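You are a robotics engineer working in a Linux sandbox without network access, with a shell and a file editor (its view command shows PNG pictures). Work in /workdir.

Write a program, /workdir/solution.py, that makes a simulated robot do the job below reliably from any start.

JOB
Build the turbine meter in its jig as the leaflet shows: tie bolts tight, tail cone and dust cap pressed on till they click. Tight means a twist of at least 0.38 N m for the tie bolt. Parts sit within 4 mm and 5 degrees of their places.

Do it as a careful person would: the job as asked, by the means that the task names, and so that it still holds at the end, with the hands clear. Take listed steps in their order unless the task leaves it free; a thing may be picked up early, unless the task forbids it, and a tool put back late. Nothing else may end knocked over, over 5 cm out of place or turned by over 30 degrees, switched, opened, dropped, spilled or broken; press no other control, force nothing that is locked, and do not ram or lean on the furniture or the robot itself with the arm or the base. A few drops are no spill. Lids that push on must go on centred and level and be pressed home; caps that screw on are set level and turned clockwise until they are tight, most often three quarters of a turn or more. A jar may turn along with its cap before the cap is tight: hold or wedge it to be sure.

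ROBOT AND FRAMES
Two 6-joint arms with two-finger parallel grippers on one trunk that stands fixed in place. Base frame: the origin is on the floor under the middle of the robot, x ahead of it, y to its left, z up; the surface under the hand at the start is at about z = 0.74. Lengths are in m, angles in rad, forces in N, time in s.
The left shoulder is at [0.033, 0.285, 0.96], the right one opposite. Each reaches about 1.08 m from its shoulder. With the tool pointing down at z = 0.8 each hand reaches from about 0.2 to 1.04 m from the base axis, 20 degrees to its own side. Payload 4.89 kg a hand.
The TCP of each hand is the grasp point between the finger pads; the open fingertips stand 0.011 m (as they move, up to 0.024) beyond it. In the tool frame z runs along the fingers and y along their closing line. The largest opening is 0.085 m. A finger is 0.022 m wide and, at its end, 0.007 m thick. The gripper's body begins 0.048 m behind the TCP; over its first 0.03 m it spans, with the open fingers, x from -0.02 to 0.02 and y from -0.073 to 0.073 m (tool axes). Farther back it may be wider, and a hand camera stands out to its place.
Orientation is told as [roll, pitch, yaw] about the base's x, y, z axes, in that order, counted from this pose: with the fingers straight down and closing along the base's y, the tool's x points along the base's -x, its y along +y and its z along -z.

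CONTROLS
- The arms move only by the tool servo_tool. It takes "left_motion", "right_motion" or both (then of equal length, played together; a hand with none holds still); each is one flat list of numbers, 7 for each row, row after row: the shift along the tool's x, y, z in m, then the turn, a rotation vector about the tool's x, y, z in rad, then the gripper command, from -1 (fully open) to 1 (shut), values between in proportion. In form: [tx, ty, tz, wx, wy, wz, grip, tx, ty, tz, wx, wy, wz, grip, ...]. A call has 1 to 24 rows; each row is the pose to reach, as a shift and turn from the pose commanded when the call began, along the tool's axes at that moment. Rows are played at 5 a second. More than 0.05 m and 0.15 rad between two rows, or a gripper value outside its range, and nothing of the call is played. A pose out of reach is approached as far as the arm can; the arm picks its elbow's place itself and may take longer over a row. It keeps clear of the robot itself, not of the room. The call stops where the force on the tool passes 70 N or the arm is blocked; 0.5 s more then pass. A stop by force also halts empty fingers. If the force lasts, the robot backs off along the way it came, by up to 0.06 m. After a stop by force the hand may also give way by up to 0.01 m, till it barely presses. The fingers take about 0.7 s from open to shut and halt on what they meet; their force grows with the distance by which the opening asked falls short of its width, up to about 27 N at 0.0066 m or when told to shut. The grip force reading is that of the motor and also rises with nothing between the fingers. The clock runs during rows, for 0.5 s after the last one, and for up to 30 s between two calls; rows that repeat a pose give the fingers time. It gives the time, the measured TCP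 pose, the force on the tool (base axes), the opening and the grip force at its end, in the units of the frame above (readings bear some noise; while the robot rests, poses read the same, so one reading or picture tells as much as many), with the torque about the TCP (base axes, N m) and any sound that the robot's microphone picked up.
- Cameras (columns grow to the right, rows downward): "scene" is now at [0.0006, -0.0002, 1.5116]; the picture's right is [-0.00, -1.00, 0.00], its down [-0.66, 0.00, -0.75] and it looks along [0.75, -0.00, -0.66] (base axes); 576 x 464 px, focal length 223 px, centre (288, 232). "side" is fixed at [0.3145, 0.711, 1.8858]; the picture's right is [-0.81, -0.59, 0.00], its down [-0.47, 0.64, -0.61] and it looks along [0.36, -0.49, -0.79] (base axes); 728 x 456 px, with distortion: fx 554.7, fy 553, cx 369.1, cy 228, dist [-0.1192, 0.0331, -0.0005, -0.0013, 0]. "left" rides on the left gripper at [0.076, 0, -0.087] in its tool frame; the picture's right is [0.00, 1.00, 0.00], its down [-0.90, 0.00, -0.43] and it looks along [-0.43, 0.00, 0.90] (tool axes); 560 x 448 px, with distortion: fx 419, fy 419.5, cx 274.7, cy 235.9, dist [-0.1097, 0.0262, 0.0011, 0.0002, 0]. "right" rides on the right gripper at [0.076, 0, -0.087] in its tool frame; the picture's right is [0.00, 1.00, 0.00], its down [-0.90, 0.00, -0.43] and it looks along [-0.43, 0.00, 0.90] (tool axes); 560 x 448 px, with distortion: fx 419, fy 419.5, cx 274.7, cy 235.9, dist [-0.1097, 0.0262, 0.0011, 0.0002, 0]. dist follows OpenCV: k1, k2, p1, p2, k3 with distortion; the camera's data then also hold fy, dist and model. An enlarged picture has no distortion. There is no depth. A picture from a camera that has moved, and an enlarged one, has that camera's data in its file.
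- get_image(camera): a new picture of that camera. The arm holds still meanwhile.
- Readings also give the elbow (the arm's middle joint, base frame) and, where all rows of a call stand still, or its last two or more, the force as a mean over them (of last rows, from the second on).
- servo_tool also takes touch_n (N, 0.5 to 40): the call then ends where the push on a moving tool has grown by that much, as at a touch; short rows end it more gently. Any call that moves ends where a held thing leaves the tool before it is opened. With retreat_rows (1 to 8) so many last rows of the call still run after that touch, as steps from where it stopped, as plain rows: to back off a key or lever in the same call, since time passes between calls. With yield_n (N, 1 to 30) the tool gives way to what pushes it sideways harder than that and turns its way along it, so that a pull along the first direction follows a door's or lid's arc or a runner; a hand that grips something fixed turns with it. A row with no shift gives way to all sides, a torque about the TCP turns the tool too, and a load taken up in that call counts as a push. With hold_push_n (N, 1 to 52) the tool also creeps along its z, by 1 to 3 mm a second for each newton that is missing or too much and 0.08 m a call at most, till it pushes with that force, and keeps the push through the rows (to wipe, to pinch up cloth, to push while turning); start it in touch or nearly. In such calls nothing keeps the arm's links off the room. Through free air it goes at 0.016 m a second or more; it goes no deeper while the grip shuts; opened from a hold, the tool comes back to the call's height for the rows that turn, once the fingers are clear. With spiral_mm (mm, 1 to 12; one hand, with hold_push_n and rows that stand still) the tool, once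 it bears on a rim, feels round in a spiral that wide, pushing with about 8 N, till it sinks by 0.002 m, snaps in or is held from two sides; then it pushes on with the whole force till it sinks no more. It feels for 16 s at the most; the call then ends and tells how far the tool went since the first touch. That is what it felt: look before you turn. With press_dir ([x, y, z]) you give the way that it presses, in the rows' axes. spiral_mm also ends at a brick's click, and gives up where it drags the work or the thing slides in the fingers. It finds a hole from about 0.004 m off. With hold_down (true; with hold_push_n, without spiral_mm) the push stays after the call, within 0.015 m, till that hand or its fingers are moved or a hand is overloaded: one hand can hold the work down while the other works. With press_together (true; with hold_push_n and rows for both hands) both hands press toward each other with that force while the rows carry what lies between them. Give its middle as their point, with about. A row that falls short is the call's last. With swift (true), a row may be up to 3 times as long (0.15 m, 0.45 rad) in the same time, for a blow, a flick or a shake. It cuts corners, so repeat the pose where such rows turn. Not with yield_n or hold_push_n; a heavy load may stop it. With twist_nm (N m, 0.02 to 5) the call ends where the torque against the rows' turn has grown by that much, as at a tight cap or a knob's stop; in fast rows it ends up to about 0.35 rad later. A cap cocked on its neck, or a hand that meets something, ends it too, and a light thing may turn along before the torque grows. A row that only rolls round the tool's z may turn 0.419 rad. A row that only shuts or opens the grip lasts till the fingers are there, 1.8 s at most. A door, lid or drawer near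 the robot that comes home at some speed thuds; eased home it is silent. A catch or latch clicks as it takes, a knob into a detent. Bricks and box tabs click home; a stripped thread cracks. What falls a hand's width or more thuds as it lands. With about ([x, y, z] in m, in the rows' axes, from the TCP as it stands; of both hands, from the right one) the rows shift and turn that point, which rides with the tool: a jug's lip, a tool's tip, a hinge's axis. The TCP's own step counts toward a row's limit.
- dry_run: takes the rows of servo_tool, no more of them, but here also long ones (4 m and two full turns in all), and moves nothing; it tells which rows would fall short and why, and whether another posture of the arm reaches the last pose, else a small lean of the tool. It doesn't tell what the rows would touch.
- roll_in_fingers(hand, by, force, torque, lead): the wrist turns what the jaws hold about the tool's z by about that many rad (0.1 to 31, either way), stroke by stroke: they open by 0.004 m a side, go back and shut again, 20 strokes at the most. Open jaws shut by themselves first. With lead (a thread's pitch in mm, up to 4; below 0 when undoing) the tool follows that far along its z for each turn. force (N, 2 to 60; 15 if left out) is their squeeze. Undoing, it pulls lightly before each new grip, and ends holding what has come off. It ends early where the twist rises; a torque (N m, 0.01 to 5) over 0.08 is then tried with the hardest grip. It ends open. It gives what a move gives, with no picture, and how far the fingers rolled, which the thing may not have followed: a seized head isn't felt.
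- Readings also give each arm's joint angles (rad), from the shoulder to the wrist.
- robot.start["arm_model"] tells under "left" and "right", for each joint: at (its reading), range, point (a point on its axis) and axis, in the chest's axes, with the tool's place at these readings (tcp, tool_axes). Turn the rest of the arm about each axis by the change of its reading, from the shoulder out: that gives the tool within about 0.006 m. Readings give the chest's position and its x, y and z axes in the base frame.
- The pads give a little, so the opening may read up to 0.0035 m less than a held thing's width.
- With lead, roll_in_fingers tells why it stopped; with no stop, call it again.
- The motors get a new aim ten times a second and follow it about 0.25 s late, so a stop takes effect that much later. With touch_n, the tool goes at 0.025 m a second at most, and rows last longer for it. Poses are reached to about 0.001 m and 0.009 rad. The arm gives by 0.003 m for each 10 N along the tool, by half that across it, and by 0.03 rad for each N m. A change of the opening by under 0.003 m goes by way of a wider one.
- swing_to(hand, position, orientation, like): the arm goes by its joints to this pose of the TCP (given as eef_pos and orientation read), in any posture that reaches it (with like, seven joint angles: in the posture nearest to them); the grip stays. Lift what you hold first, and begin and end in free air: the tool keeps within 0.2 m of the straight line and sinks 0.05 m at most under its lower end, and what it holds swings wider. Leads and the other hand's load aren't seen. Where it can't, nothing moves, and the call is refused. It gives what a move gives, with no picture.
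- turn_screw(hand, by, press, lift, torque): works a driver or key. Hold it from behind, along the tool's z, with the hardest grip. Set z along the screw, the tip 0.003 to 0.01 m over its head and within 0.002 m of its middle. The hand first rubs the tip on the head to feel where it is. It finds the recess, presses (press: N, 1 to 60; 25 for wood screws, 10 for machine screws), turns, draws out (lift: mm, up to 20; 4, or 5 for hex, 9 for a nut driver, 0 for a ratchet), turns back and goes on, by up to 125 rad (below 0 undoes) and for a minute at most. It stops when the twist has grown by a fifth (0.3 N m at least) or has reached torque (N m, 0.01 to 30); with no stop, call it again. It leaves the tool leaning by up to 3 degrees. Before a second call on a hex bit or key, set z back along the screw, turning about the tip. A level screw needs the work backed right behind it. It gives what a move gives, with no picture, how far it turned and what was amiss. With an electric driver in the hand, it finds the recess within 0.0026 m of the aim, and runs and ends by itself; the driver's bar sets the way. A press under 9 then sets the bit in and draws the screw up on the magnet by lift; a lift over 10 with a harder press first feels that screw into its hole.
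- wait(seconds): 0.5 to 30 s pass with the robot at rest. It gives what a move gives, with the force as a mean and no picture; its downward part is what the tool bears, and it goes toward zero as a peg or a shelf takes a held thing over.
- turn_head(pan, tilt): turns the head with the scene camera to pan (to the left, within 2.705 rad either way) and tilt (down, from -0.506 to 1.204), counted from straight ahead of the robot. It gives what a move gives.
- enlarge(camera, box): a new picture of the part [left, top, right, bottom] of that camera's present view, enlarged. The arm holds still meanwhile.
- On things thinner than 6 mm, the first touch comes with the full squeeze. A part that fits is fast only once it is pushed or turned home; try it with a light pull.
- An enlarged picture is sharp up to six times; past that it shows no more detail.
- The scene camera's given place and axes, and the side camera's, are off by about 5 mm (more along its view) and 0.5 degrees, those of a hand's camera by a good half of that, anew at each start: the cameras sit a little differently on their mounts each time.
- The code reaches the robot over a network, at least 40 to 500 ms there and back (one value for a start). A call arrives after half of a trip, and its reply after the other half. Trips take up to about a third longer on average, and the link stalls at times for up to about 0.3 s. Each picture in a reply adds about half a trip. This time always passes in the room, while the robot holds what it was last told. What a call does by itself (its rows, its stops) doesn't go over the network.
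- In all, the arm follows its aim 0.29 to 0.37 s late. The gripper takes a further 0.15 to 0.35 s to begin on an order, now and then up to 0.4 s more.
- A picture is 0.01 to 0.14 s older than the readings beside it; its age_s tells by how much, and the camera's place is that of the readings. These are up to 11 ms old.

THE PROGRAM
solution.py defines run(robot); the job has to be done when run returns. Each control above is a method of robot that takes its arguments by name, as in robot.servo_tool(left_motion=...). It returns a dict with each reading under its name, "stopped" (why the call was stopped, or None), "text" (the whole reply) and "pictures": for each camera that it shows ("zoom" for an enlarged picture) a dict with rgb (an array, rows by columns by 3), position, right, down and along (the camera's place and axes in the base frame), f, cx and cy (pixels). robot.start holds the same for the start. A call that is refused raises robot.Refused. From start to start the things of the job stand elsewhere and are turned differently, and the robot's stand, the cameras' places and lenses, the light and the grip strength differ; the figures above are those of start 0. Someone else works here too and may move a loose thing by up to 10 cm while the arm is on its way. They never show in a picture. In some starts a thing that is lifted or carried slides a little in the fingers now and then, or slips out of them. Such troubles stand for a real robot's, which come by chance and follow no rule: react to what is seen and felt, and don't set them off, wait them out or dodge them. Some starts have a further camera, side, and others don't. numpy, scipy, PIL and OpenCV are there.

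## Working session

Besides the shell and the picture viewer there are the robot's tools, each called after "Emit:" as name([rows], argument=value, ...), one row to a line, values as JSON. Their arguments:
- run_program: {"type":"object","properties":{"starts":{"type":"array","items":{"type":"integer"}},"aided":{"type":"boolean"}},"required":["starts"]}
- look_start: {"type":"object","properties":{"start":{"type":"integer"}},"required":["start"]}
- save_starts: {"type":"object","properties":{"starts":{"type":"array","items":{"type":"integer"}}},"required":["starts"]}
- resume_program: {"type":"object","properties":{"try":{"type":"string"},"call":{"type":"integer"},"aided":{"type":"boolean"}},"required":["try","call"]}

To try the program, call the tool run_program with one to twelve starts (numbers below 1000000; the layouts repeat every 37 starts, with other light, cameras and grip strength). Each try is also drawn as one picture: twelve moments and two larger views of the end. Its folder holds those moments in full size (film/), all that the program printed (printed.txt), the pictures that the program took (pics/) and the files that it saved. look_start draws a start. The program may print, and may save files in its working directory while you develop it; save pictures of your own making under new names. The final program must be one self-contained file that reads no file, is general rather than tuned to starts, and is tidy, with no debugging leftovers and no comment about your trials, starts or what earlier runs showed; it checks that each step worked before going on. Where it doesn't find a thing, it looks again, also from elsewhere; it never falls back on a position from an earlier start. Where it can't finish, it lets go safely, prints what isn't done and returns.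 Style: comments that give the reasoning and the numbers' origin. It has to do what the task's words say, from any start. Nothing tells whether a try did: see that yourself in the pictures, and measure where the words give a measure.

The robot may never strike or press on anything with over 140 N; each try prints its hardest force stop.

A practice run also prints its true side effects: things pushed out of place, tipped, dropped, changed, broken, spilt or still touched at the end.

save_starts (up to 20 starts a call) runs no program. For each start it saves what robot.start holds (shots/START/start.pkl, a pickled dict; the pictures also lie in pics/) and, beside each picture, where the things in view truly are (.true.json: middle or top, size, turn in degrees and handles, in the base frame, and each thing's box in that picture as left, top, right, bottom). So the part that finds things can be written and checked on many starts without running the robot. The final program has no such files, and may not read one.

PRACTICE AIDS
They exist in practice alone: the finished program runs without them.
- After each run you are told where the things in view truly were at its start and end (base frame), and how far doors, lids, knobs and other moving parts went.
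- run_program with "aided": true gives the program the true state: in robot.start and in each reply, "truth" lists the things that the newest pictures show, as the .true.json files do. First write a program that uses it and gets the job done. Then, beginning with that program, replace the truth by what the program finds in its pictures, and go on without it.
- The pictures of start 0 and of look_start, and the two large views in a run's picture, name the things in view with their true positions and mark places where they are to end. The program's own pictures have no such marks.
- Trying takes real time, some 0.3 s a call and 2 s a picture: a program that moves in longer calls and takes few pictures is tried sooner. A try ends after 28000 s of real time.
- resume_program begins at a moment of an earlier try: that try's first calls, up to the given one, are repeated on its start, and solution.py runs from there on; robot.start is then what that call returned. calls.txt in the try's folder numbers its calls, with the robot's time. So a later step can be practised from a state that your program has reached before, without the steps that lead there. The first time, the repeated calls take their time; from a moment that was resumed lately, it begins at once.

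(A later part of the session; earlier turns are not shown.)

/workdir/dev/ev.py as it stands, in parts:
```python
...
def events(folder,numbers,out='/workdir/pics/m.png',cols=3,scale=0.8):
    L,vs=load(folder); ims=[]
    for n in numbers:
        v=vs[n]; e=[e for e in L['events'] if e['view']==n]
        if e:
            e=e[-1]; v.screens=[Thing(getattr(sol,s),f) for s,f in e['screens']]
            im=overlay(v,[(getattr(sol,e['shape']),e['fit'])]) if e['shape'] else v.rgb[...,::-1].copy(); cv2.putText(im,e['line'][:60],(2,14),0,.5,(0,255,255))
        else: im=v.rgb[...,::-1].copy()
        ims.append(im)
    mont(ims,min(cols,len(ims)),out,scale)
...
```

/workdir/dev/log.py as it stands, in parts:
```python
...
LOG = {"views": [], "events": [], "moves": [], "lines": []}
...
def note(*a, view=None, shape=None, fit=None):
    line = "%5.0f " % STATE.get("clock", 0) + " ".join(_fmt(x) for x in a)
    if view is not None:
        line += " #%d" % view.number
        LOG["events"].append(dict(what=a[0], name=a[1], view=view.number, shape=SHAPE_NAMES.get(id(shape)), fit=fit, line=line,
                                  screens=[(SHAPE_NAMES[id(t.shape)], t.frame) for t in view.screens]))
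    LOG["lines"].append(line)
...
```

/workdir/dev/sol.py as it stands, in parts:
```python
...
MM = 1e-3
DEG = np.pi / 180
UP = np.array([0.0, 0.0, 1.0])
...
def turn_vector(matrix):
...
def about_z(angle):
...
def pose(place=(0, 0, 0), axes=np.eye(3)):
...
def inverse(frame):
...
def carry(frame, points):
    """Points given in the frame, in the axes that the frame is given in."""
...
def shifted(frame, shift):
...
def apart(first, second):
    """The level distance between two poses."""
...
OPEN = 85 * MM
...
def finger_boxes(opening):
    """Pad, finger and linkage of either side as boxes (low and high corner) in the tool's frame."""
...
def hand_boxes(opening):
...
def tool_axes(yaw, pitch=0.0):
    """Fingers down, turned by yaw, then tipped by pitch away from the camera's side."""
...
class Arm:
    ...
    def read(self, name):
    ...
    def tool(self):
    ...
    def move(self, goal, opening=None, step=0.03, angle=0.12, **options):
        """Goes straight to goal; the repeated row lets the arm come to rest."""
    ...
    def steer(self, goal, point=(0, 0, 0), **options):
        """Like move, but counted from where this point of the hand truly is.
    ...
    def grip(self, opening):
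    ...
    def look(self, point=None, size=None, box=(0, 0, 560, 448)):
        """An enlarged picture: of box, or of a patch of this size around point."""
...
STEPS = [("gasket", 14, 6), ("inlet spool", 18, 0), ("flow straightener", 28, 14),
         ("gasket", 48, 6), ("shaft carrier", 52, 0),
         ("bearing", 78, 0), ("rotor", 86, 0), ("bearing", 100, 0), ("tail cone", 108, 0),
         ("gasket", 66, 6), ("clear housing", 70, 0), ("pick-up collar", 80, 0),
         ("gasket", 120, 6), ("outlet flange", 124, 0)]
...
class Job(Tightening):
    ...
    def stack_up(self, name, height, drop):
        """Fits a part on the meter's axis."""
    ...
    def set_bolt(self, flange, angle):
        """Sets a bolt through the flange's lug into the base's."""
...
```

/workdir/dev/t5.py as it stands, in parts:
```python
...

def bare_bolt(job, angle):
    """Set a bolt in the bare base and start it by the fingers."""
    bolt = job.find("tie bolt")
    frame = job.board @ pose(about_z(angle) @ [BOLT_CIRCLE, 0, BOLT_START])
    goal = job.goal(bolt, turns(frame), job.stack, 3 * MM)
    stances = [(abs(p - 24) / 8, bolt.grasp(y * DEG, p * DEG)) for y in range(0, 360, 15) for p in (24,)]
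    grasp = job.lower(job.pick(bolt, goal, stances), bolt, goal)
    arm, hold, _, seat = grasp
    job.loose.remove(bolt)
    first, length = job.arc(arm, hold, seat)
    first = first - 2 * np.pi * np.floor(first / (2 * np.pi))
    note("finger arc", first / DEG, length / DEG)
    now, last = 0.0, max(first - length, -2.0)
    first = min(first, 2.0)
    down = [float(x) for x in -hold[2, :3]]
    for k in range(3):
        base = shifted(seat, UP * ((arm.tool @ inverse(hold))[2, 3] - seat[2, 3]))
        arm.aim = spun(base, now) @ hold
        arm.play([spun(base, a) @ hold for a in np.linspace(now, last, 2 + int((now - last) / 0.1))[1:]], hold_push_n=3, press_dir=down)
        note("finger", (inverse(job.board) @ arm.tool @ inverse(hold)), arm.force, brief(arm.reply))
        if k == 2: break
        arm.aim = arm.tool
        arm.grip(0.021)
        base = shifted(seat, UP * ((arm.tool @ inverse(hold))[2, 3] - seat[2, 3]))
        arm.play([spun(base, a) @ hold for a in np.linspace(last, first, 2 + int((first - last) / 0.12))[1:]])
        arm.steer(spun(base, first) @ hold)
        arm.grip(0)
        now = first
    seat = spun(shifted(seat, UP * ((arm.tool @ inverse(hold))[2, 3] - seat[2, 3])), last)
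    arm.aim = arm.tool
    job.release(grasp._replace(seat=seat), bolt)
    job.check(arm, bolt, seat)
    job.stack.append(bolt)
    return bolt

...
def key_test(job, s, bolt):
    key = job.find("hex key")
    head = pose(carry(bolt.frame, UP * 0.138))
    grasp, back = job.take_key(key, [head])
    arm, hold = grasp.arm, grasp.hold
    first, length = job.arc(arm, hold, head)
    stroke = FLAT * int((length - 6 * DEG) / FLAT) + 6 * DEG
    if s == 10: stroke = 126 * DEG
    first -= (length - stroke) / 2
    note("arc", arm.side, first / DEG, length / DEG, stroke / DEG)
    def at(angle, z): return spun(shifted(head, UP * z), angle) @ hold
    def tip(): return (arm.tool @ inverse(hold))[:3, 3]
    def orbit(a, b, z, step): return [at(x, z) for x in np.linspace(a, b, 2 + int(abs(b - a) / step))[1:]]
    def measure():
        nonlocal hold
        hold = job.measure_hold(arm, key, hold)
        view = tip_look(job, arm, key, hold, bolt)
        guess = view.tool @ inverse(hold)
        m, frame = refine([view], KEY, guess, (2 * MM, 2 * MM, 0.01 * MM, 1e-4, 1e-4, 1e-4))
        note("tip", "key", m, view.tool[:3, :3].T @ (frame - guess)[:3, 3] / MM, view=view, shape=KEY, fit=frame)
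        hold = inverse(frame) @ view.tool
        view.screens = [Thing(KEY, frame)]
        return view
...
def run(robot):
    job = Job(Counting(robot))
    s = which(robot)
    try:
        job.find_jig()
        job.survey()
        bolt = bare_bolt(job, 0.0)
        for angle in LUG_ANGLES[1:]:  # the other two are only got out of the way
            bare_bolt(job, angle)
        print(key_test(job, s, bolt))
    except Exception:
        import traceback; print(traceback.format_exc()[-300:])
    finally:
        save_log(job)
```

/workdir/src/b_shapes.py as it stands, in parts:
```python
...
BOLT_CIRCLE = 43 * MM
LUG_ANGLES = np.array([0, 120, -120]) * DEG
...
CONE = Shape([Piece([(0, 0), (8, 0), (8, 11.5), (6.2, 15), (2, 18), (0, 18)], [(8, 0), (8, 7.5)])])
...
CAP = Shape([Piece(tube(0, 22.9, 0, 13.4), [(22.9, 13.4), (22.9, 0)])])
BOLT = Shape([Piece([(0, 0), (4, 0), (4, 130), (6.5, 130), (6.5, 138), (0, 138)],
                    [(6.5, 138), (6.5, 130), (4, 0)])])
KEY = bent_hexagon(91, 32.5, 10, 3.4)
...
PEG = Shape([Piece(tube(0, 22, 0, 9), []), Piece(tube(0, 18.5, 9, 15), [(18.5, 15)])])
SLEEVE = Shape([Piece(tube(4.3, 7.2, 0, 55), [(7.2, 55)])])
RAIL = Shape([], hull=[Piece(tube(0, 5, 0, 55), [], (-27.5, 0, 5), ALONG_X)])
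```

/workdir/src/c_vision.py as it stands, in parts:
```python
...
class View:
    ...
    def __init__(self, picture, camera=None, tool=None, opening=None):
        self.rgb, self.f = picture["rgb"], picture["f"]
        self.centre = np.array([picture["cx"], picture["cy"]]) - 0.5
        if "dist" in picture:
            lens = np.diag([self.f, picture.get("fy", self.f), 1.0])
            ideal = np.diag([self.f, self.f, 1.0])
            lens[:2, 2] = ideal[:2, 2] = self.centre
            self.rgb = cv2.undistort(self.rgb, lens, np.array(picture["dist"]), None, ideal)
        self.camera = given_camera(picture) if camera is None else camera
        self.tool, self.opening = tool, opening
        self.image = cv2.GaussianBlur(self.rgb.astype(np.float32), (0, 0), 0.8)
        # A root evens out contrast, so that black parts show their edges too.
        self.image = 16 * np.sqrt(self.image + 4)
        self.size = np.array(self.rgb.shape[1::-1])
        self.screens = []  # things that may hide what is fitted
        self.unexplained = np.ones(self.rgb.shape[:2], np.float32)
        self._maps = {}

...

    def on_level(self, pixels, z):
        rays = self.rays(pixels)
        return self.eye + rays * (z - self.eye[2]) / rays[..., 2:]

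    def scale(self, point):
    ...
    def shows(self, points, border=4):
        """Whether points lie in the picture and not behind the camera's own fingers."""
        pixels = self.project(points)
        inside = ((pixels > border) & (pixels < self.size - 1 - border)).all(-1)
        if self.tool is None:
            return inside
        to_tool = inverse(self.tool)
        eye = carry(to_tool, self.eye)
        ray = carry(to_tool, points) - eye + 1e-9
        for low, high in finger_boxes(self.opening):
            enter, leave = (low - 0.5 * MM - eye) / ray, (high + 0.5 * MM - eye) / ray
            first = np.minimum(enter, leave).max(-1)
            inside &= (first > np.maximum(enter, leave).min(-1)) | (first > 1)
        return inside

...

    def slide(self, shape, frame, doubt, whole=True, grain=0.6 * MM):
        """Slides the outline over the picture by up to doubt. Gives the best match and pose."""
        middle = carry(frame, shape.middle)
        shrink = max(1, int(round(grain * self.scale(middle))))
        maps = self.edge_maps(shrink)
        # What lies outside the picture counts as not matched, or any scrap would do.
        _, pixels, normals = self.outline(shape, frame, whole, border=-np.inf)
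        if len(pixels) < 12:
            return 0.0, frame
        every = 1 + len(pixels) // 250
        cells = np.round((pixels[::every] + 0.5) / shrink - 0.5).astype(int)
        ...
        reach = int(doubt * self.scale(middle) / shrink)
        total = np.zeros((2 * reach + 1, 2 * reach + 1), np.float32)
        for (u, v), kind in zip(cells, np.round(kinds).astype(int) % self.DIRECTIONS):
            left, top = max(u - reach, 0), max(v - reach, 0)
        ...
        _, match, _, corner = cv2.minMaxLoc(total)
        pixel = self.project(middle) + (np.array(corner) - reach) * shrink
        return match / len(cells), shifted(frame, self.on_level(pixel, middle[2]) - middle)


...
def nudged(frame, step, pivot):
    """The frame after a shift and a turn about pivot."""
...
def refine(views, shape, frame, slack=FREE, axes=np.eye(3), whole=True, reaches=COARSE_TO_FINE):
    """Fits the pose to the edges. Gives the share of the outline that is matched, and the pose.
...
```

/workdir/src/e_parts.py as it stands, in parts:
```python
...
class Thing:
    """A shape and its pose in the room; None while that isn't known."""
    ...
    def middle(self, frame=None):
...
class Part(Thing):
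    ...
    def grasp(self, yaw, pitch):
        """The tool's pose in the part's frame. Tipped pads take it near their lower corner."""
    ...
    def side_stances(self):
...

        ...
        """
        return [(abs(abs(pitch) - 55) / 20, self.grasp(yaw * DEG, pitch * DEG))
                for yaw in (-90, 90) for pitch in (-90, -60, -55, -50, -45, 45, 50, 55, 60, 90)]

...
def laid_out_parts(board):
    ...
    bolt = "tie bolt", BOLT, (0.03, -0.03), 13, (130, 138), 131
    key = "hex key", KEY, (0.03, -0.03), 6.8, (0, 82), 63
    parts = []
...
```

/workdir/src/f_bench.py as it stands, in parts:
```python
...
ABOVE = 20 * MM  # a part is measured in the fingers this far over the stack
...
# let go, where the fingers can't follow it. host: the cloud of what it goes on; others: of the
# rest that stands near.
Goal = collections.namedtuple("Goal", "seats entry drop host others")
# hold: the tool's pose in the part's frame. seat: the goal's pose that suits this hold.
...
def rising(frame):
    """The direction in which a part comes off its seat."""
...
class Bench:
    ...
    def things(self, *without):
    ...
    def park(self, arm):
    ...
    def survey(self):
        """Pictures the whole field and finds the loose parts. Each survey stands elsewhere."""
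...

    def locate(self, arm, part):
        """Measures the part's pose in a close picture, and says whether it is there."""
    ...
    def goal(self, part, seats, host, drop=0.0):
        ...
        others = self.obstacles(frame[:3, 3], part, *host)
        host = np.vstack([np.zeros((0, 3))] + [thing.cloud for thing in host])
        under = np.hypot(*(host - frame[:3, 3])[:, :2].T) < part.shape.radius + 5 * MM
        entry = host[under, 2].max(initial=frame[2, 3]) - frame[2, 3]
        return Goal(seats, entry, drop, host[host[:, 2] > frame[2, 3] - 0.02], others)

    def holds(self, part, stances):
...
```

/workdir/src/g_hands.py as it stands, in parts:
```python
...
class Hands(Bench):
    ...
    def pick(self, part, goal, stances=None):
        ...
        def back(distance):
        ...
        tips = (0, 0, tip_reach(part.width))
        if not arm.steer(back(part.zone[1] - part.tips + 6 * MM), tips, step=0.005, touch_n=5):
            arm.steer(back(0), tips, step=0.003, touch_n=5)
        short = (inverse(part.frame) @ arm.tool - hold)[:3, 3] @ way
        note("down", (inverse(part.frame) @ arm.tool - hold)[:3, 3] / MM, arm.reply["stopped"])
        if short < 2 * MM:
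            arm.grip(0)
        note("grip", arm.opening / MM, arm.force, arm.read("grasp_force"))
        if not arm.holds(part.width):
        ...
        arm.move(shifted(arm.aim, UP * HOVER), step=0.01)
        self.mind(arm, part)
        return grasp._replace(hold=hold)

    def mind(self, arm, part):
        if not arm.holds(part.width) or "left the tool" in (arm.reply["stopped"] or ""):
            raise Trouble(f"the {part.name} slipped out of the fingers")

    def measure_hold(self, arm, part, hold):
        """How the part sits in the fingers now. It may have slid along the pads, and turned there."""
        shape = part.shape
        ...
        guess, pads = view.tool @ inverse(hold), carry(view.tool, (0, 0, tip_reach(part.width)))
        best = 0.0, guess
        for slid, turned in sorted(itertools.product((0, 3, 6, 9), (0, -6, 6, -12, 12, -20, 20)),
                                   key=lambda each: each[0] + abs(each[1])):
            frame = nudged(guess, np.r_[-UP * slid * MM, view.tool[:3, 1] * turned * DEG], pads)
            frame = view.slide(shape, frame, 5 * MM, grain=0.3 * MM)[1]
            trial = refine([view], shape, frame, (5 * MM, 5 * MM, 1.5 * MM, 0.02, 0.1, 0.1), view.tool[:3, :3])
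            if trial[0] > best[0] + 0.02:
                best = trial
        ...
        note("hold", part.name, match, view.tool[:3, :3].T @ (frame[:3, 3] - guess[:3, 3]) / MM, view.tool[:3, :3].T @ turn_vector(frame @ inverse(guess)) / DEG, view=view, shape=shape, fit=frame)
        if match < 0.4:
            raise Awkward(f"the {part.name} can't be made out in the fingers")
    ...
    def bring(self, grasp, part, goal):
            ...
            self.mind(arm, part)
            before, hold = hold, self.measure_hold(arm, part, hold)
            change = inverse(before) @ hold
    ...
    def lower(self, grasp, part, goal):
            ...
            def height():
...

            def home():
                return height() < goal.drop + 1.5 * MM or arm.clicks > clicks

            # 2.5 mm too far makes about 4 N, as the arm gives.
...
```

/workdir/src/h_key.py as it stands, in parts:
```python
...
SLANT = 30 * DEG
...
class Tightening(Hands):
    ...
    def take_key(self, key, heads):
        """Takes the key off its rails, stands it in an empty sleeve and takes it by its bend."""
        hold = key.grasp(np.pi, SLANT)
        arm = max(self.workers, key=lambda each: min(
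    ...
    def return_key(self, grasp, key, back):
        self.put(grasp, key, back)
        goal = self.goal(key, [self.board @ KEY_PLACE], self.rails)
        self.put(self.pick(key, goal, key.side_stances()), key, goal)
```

View /workdir/pics/m.png

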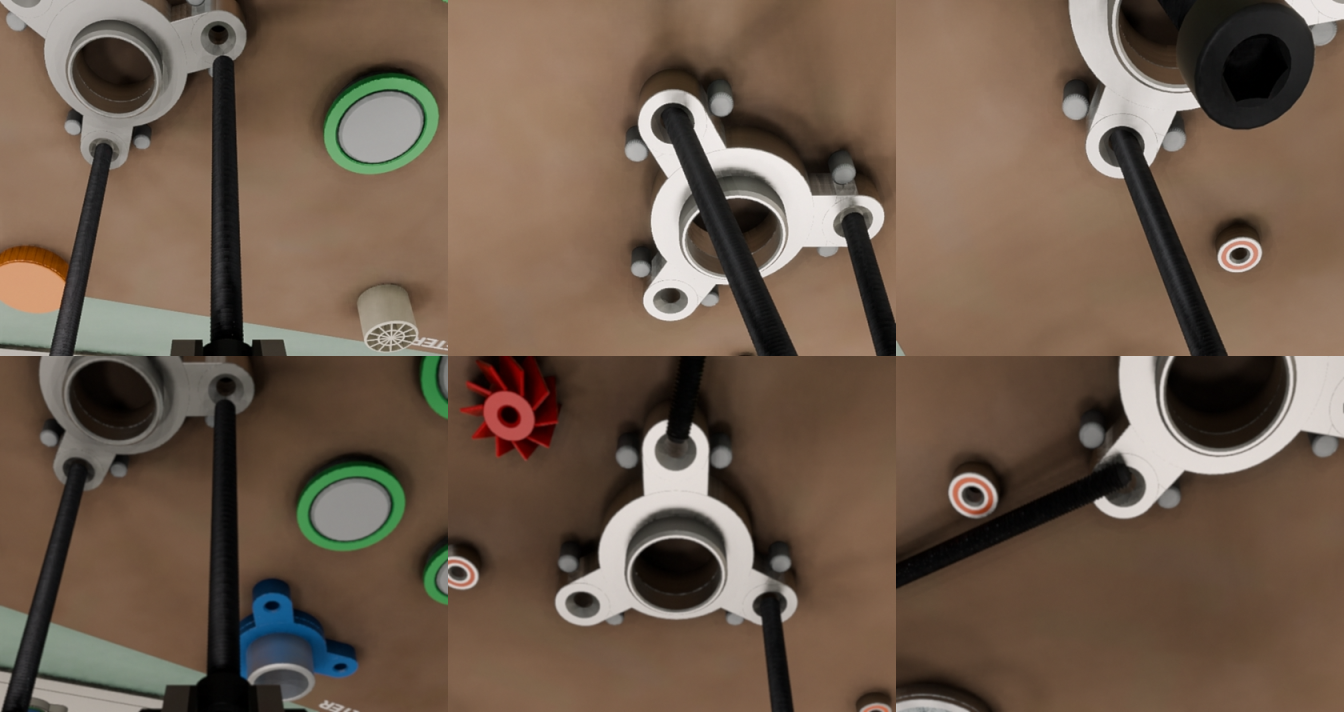

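```bash
cd /workdir; python3 - <<'E'
def sub(path,*pairs):
    s=open(path).read()
    for a,b in pairs:
        assert s.count(a)==1,(path,a,s.count(a))
        s=s.replace(a,b)
    open(path,'w').write(s)
sub('src/c_vision.py',
('''        self.tool, self.opening = tool, opening
''','''        self.tool, self.opening = tool, opening
        self.hands = [] if tool is None else [(tool, finger_boxes(opening))]
'''),
('''    def on_level(self, pixels, z):
        rays = self.rays(pixels)
        return self.eye + rays * (z - self.eye[2]) / rays[..., 2:]
''','''    def on_plane(self, pixel, point, normal):
        ray = self.rays(pixel)
        return self.eye + ray * ((point - self.eye) @ normal) / (ray @ normal)
'''),
('''and not behind the camera's own fingers."""''','''and not behind a hand."""'''),
('''        if self.tool is None:
            return inside
        to_tool = inverse(self.tool)
        eye = carry(to_tool, self.eye)
        ray = carry(to_tool, points) - eye + 1e-9
        for low, high in finger_boxes(self.opening):
            enter, leave = (low - 0.5 * MM - eye) / ray, (high + 0.5 * MM - eye) / ray
            first = np.minimum(enter, leave).max(-1)
            inside &= (first > np.maximum(enter, leave).min(-1)) | (first > 1)
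''','''        for tool, boxes in self.hands:
            eye = carry(inverse(tool), self.eye)
            ray = carry(inverse(tool), points) - eye + 1e-9
            for low, high in boxes:
                enter, leave = (low - 0.5 * MM - eye) / ray, (high + 0.5 * MM - eye) / ray
                first = np.minimum(enter, leave).max(-1)
                inside &= (first > np.maximum(enter, leave).min(-1)) | (first > 1)
'''),
('''whole=True, grain=0.6 * MM):
        """Slides the outline over the picture by up to doubt. Gives the best match and pose."""''','''whole=True, grain=0.6 * MM, normal=UP):
        """Slides the shape by up to doubt in the plane of normal. Gives the best match and pose."""'''),
('''        total = np.zeros((2 * reach + 1, 2 * reach + 1), np.float32)
''','''        # A straight edge matches anywhere along itself, so a slight slope favours the middle.
        slope = np.linspace(-1, 1, 2 * reach + 1, dtype=np.float32) ** 2 * (reach > 0)
        total = -0.01 * len(cells) * (slope + slope[:, None])
'''),
('self.on_level(pixel, middle[2]) - middle','self.on_plane(pixel, middle, normal) - middle'))
sub('src/b_shapes.py',('[(7.2, 55)])','[(7.2, 55), (4.3, 55)])'))
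sub('src/e_parts.py',('(0, 82), 63','(0, 82), 61'),
('(abs(abs(pitch) - 55) / 20,','(abs(abs(pitch) - 60) / 20,'))
sub('src/f_bench.py',
('''rest that stands near.
Goal = collections.namedtuple("Goal", "seats entry drop host others")''','''rest that stands near. mark: the thing that it meets first.
Goal = collections.namedtuple("Goal", "seats entry drop host others mark")'''),
('''        host = np.vstack([np.zeros((0, 3))] + [thing.cloud for thing in host])
        under = np.hypot(*(host - frame[:3, 3])[:, :2].T) < part.shape.radius + 5 * MM
        entry = host[under, 2].max(initial=frame[2, 3]) - frame[2, 3]
        return Goal(seats, entry, drop, host[host[:, 2] > frame[2, 3] - 0.02], others)
''','''        entry, mark, near = 0.0, None, [np.zeros((0, 3))]
        for thing in host:
            cloud = thing.cloud - frame[:3, 3]
            top = cloud[np.hypot(*cloud[:, :2].T) < part.shape.radius + 5 * MM, 2].max(initial=0)
            if top > entry:
                entry, mark = top, thing
            near.append(thing.cloud[cloud[:, 2] > -0.02])
        return Goal(seats, entry, drop, np.vstack(near), others, mark)
'''),
('''    def locate(self, arm, part):''','''    def side_view(self, arm, point, mark):
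        """A picture of what the arm holds at point, taken by the idle hand from its parking place.

        That far off, the camera's aim errs by some mm. The mark, whose place is known, sets it right.
        """
        other = next(each for each in self.arms if each is not arm)
        x, y, z = point - other.park[:3, 3]
        pitch = min(np.arctan2(np.hypot(x, y), -z) - 25 * DEG, 40 * DEG)
        goal = pose(other.park[:3, 3], tool_axes(np.arctan2(y, x), pitch))
        if np.linalg.norm(turn_vector(inverse(other.aim) @ goal)) > 0.15 or other.asked < OPEN:
            other.move(goal, OPEN)
        top = carry(mark.frame, UP * mark.shape.height)
        view = other.look((point + top) / 2 + UP * 0.005, 0.13 + np.linalg.norm(point - top) / 2)
        view.hands.append((arm.tool, hand_boxes(arm.opening)))
        view.screens = [thing for thing in self.things(mark) if apart(thing.frame, mark.frame) < 0.08]
        axes = view.camera[:3, :3]
        frame = view.slide(mark.shape, mark.frame, 0.012, normal=axes[:, 2])[1]
        match, frame = refine([view], mark.shape, frame, [5 * MM] * 2 + [1e-5] * 4, axes)
        note("side", "mark", match, axes.T @ (frame - mark.frame)[:3, 3] / MM, view=view, shape=mark.shape, fit=frame)
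        view.camera = shifted(view.camera, (mark.frame - frame)[:3, 3])
        view.screens.append(mark)
        return view

    def locate(self, arm, part):'''))
sub('src/g_hands.py',
('''        if not arm.steer(back(part.zone[1] - part.tips + 6 * MM), tips, step=0.005, touch_n=5):
            arm.steer(back(0), tips, step=0.003, touch_n=5)
        short = (inverse(part.frame) @ arm.tool - hold)[:3, 3] @ way
        note("down", (inverse(part.frame) @ arm.tool - hold)[:3, 3] / MM, arm.reply["stopped"])
        if short < 2 * MM:
            arm.grip(0)
''','''        stopped = arm.steer(back(part.zone[1] - part.tips + 6 * MM), tips, step=0.005, touch_n=5)
        for _ in range(3):
            stopped = stopped or arm.steer(back(0), tips, step=0.003, touch_n=5)
            miss = np.linalg.norm(carry(arm.tool, tips) - carry(back(0), tips))
            if miss < 1.2 * MM:
                break
        note("down", (inverse(part.frame) @ arm.tool - hold)[:3, 3] / MM, arm.reply["stopped"])
        if miss < 2.5 * MM:
            arm.grip(0)
'''),
('''    def measure_hold(self, arm, part, hold):''','''    def measure_hold(self, arm, part, hold, mark):'''),
('''        best = 0.0, guess
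        for slid, turned in sorted(itertools.product((0, 3, 6, 9), (0, -6, 6, -12, 12, -20, 20)),
                                   key=lambda each: each[0] + abs(each[1])):
            frame = nudged(guess, np.r_[-UP * slid * MM, view.tool[:3, 1] * turned * DEG], pads)
            frame = view.slide(shape, frame, 5 * MM, grain=0.3 * MM)[1]
            trial = refine([view], shape, frame, (5 * MM, 5 * MM, 1.5 * MM, 0.02, 0.1, 0.1), view.tool[:3, :3])
''','''        views, normal = [view], UP
        # The hand's own camera lies in the plane of the pads. How a rod lies in that plane
        # shows only from the side.
        if shape in (BOLT, KEY):
            views, normal = views + [self.side_view(arm, part.middle(guess), mark)], view.tool[:3, 1]
        best = 0.0, guess
        for slid, turned in sorted(itertools.product((0, 3, 6, 9), range(-24, 25, 6)),
                                   key=lambda each: each[0] + abs(each[1])):
            frame = nudged(guess, np.r_[-UP * slid * MM, view.tool[:3, 1] * turned * DEG], pads)
            frame = views[-1].slide(shape, frame, 5 * MM, grain=0.3 * MM, normal=normal)[1]
            trial = refine(views, shape, frame, (5 * MM, 5 * MM, 1.5 * MM, 0.02, 0.1, 0.1), view.tool[:3, :3])
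'''),
('''        if match < 0.4:''','''        if len(views) > 1: note("hold2", part.name, view=views[1], shape=shape, fit=frame)
        if match < 0.4:'''),
('self.measure_hold(arm, part, hold)','self.measure_hold(arm, part, hold, goal.mark)'),
('''            def home():
                return height() < goal.drop + 1.5 * MM or arm.clicks > clicks
''','''            def home():
                return height() < goal.drop + 1.5 * MM or arm.clicks > clicks
'''),
('''            self.mind(arm, part)
            if not home() and (attempt > 0 or part.shape in (CONE, CAP)):''','''            self.mind(arm, part)
            if part.shape is BOLT and home() and not arm.reply["stopped"]:
                # Beside its thread a bolt sinks on unresisted.
                if not arm.move(shifted(seat, -rising(seat) * 6 * MM) @ hold, step=1 * MM, touch_n=3):
                    note("no thread", height() / MM, arm.force)
                    arm.move(shifted(arm.aim, rising(seat) * (goal.entry + ABOVE - height())), step=0.005)
                    continue
                note("thread", height() / MM, arm.force)
            if not home() and (attempt > 0 or part.shape in (CONE, CAP)) and part.shape not in (BOLT, KEY):'''))
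sub('src/h_key.py',
('hold = key.grasp(np.pi, SLANT)','hold = shifted(key.grasp(np.pi, SLANT), UP * 4 * MM)'),
('''self.rails)
''','''self.rails)._replace(mark=back.mark)
'''))
sub('dev/log.py',('''        LOG["events"].append(dict(''','''        LOG["events"].append(dict(camera=view.camera, hands=view.hands, '''))
sub('dev/ev.py',('''            e=e[-1]; v.screens''','''            e=e[-1]; v.camera=e.get('camera',v.camera); v.hands=e.get('hands',v.hands); v.screens'''))
s=open('dev/t5.py').read()
s=s.replace('def bare_bolt(job, angle):','def bare_bolt(job, angle, strokes=2):').replace('''    for k in range(3):
        base''','''    for k in range(strokes):
        base''').replace('if k == 2: break','if k == strokes - 1: break').replace('''        for angle in LUG_ANGLES[1:]:  # the other two are only got out of the way
            bare_bolt(job, angle)
''','''        bare_bolt(job, LUG_ANGLES[1], 1)
        bare_bolt(job, LUG_ANGLES[2], 1 if s != 0 else 0)
''').replace('''UP * ((arm.tool @ inverse(hold))[2, 3] - seat[2, 3])), last)''','''UP * ((arm.tool @ inverse(hold))[2, 3] - seat[2, 3])), last * (strokes > 0))''')
s=s.replace('hold = job.measure_hold(arm, key, hold)','hold = job.measure_hold(arm, key, hold, Thing(BOLT, shifted(head, -UP * 0.138)))')
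s=s.replace('''        job.survey()
''','''        job.survey()
        if s not in (0, 1, 3, 10):
            for step in STEPS:
                flange = job.stack_up(*step)
            for angle in LUG_ANGLES:
                job.set_bolt(flange, angle)
            return
''')
s=s.replace('''        hold = inverse(frame) @ view.tool
''','')
s=s.replace('''    job.stack.append(bolt)
    return bolt''','''    bolt.frame = shifted(job.board @ pose(about_z(angle) @ [BOLT_CIRCLE, 0, 0]), UP * (seat[2, 3] - job.board[2, 3]))
    job.stack.append(bolt)
    return bolt''')
s=s.replace('''    grasp, back = job.take_key(key, [head])
''','''    grasp, back = job.take_key(key, [head])
    job.stack.remove(bolt)
''').replace('''    def at(angle, z):''','''    def at(angle, z):''')
open('dev/t5.py','w').write(s)
E
grep -n on_level src/*.py dev/t5.py; dev/build.sh dev/log.py dev/t5.py; cd dev; export OMP_NUM_THREADS=1 OPENBLAS_NUM_THREADS=1; sed -i 's/(3,)/(0,1,3,10)/' r2.py; python3 r2.py | paste -sd' '; sed -n '/def measure():/,/return view/p' t5.py
```

```text
0 [[150, 210, 175], [185, 215, 245]] 0.6s     key r p60 r-73/2 18     key r p30 r-98/-98 1     key r p60 r2/-73 1 1 [[140, 190, 170], [135, 160, 190]] 0.5s     key r p60 r-78/-1 14     key r p30 r-101/-101 1     key r p60 r-1/-78 1 3 [[300, 300, 295]] 0.4s     key r p60 r-58/-35 19     key r p30 r-138/-138 1     key r p60 r-35/-58 1 10 [[135, 185, 155], [200, 230, 260]] 0.6s     key r p60 r-69/5 17     key r p30 r-93/-93 1     key r p60 r5/-69 1
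    def measure():
        nonlocal hold
        hold = job.measure_hold(arm, key, hold, Thing(BOLT, shifted(head, -UP * 0.138)))
        view = tip_look(job, arm, key, hold, bolt)
        guess = view.tool @ inverse(hold)
        m, frame = refine([view], KEY, guess, (2 * MM, 2 * MM, 0.01 * MM, 1e-4, 1e-4, 1e-4))
        note("tip", "key", m, view.tool[:3, :3].T @ (frame - guess)[:3, 3] / MM, view=view, shape=KEY, fit=frame)
        view.screens = [Thing(KEY, frame)]
        return view
```

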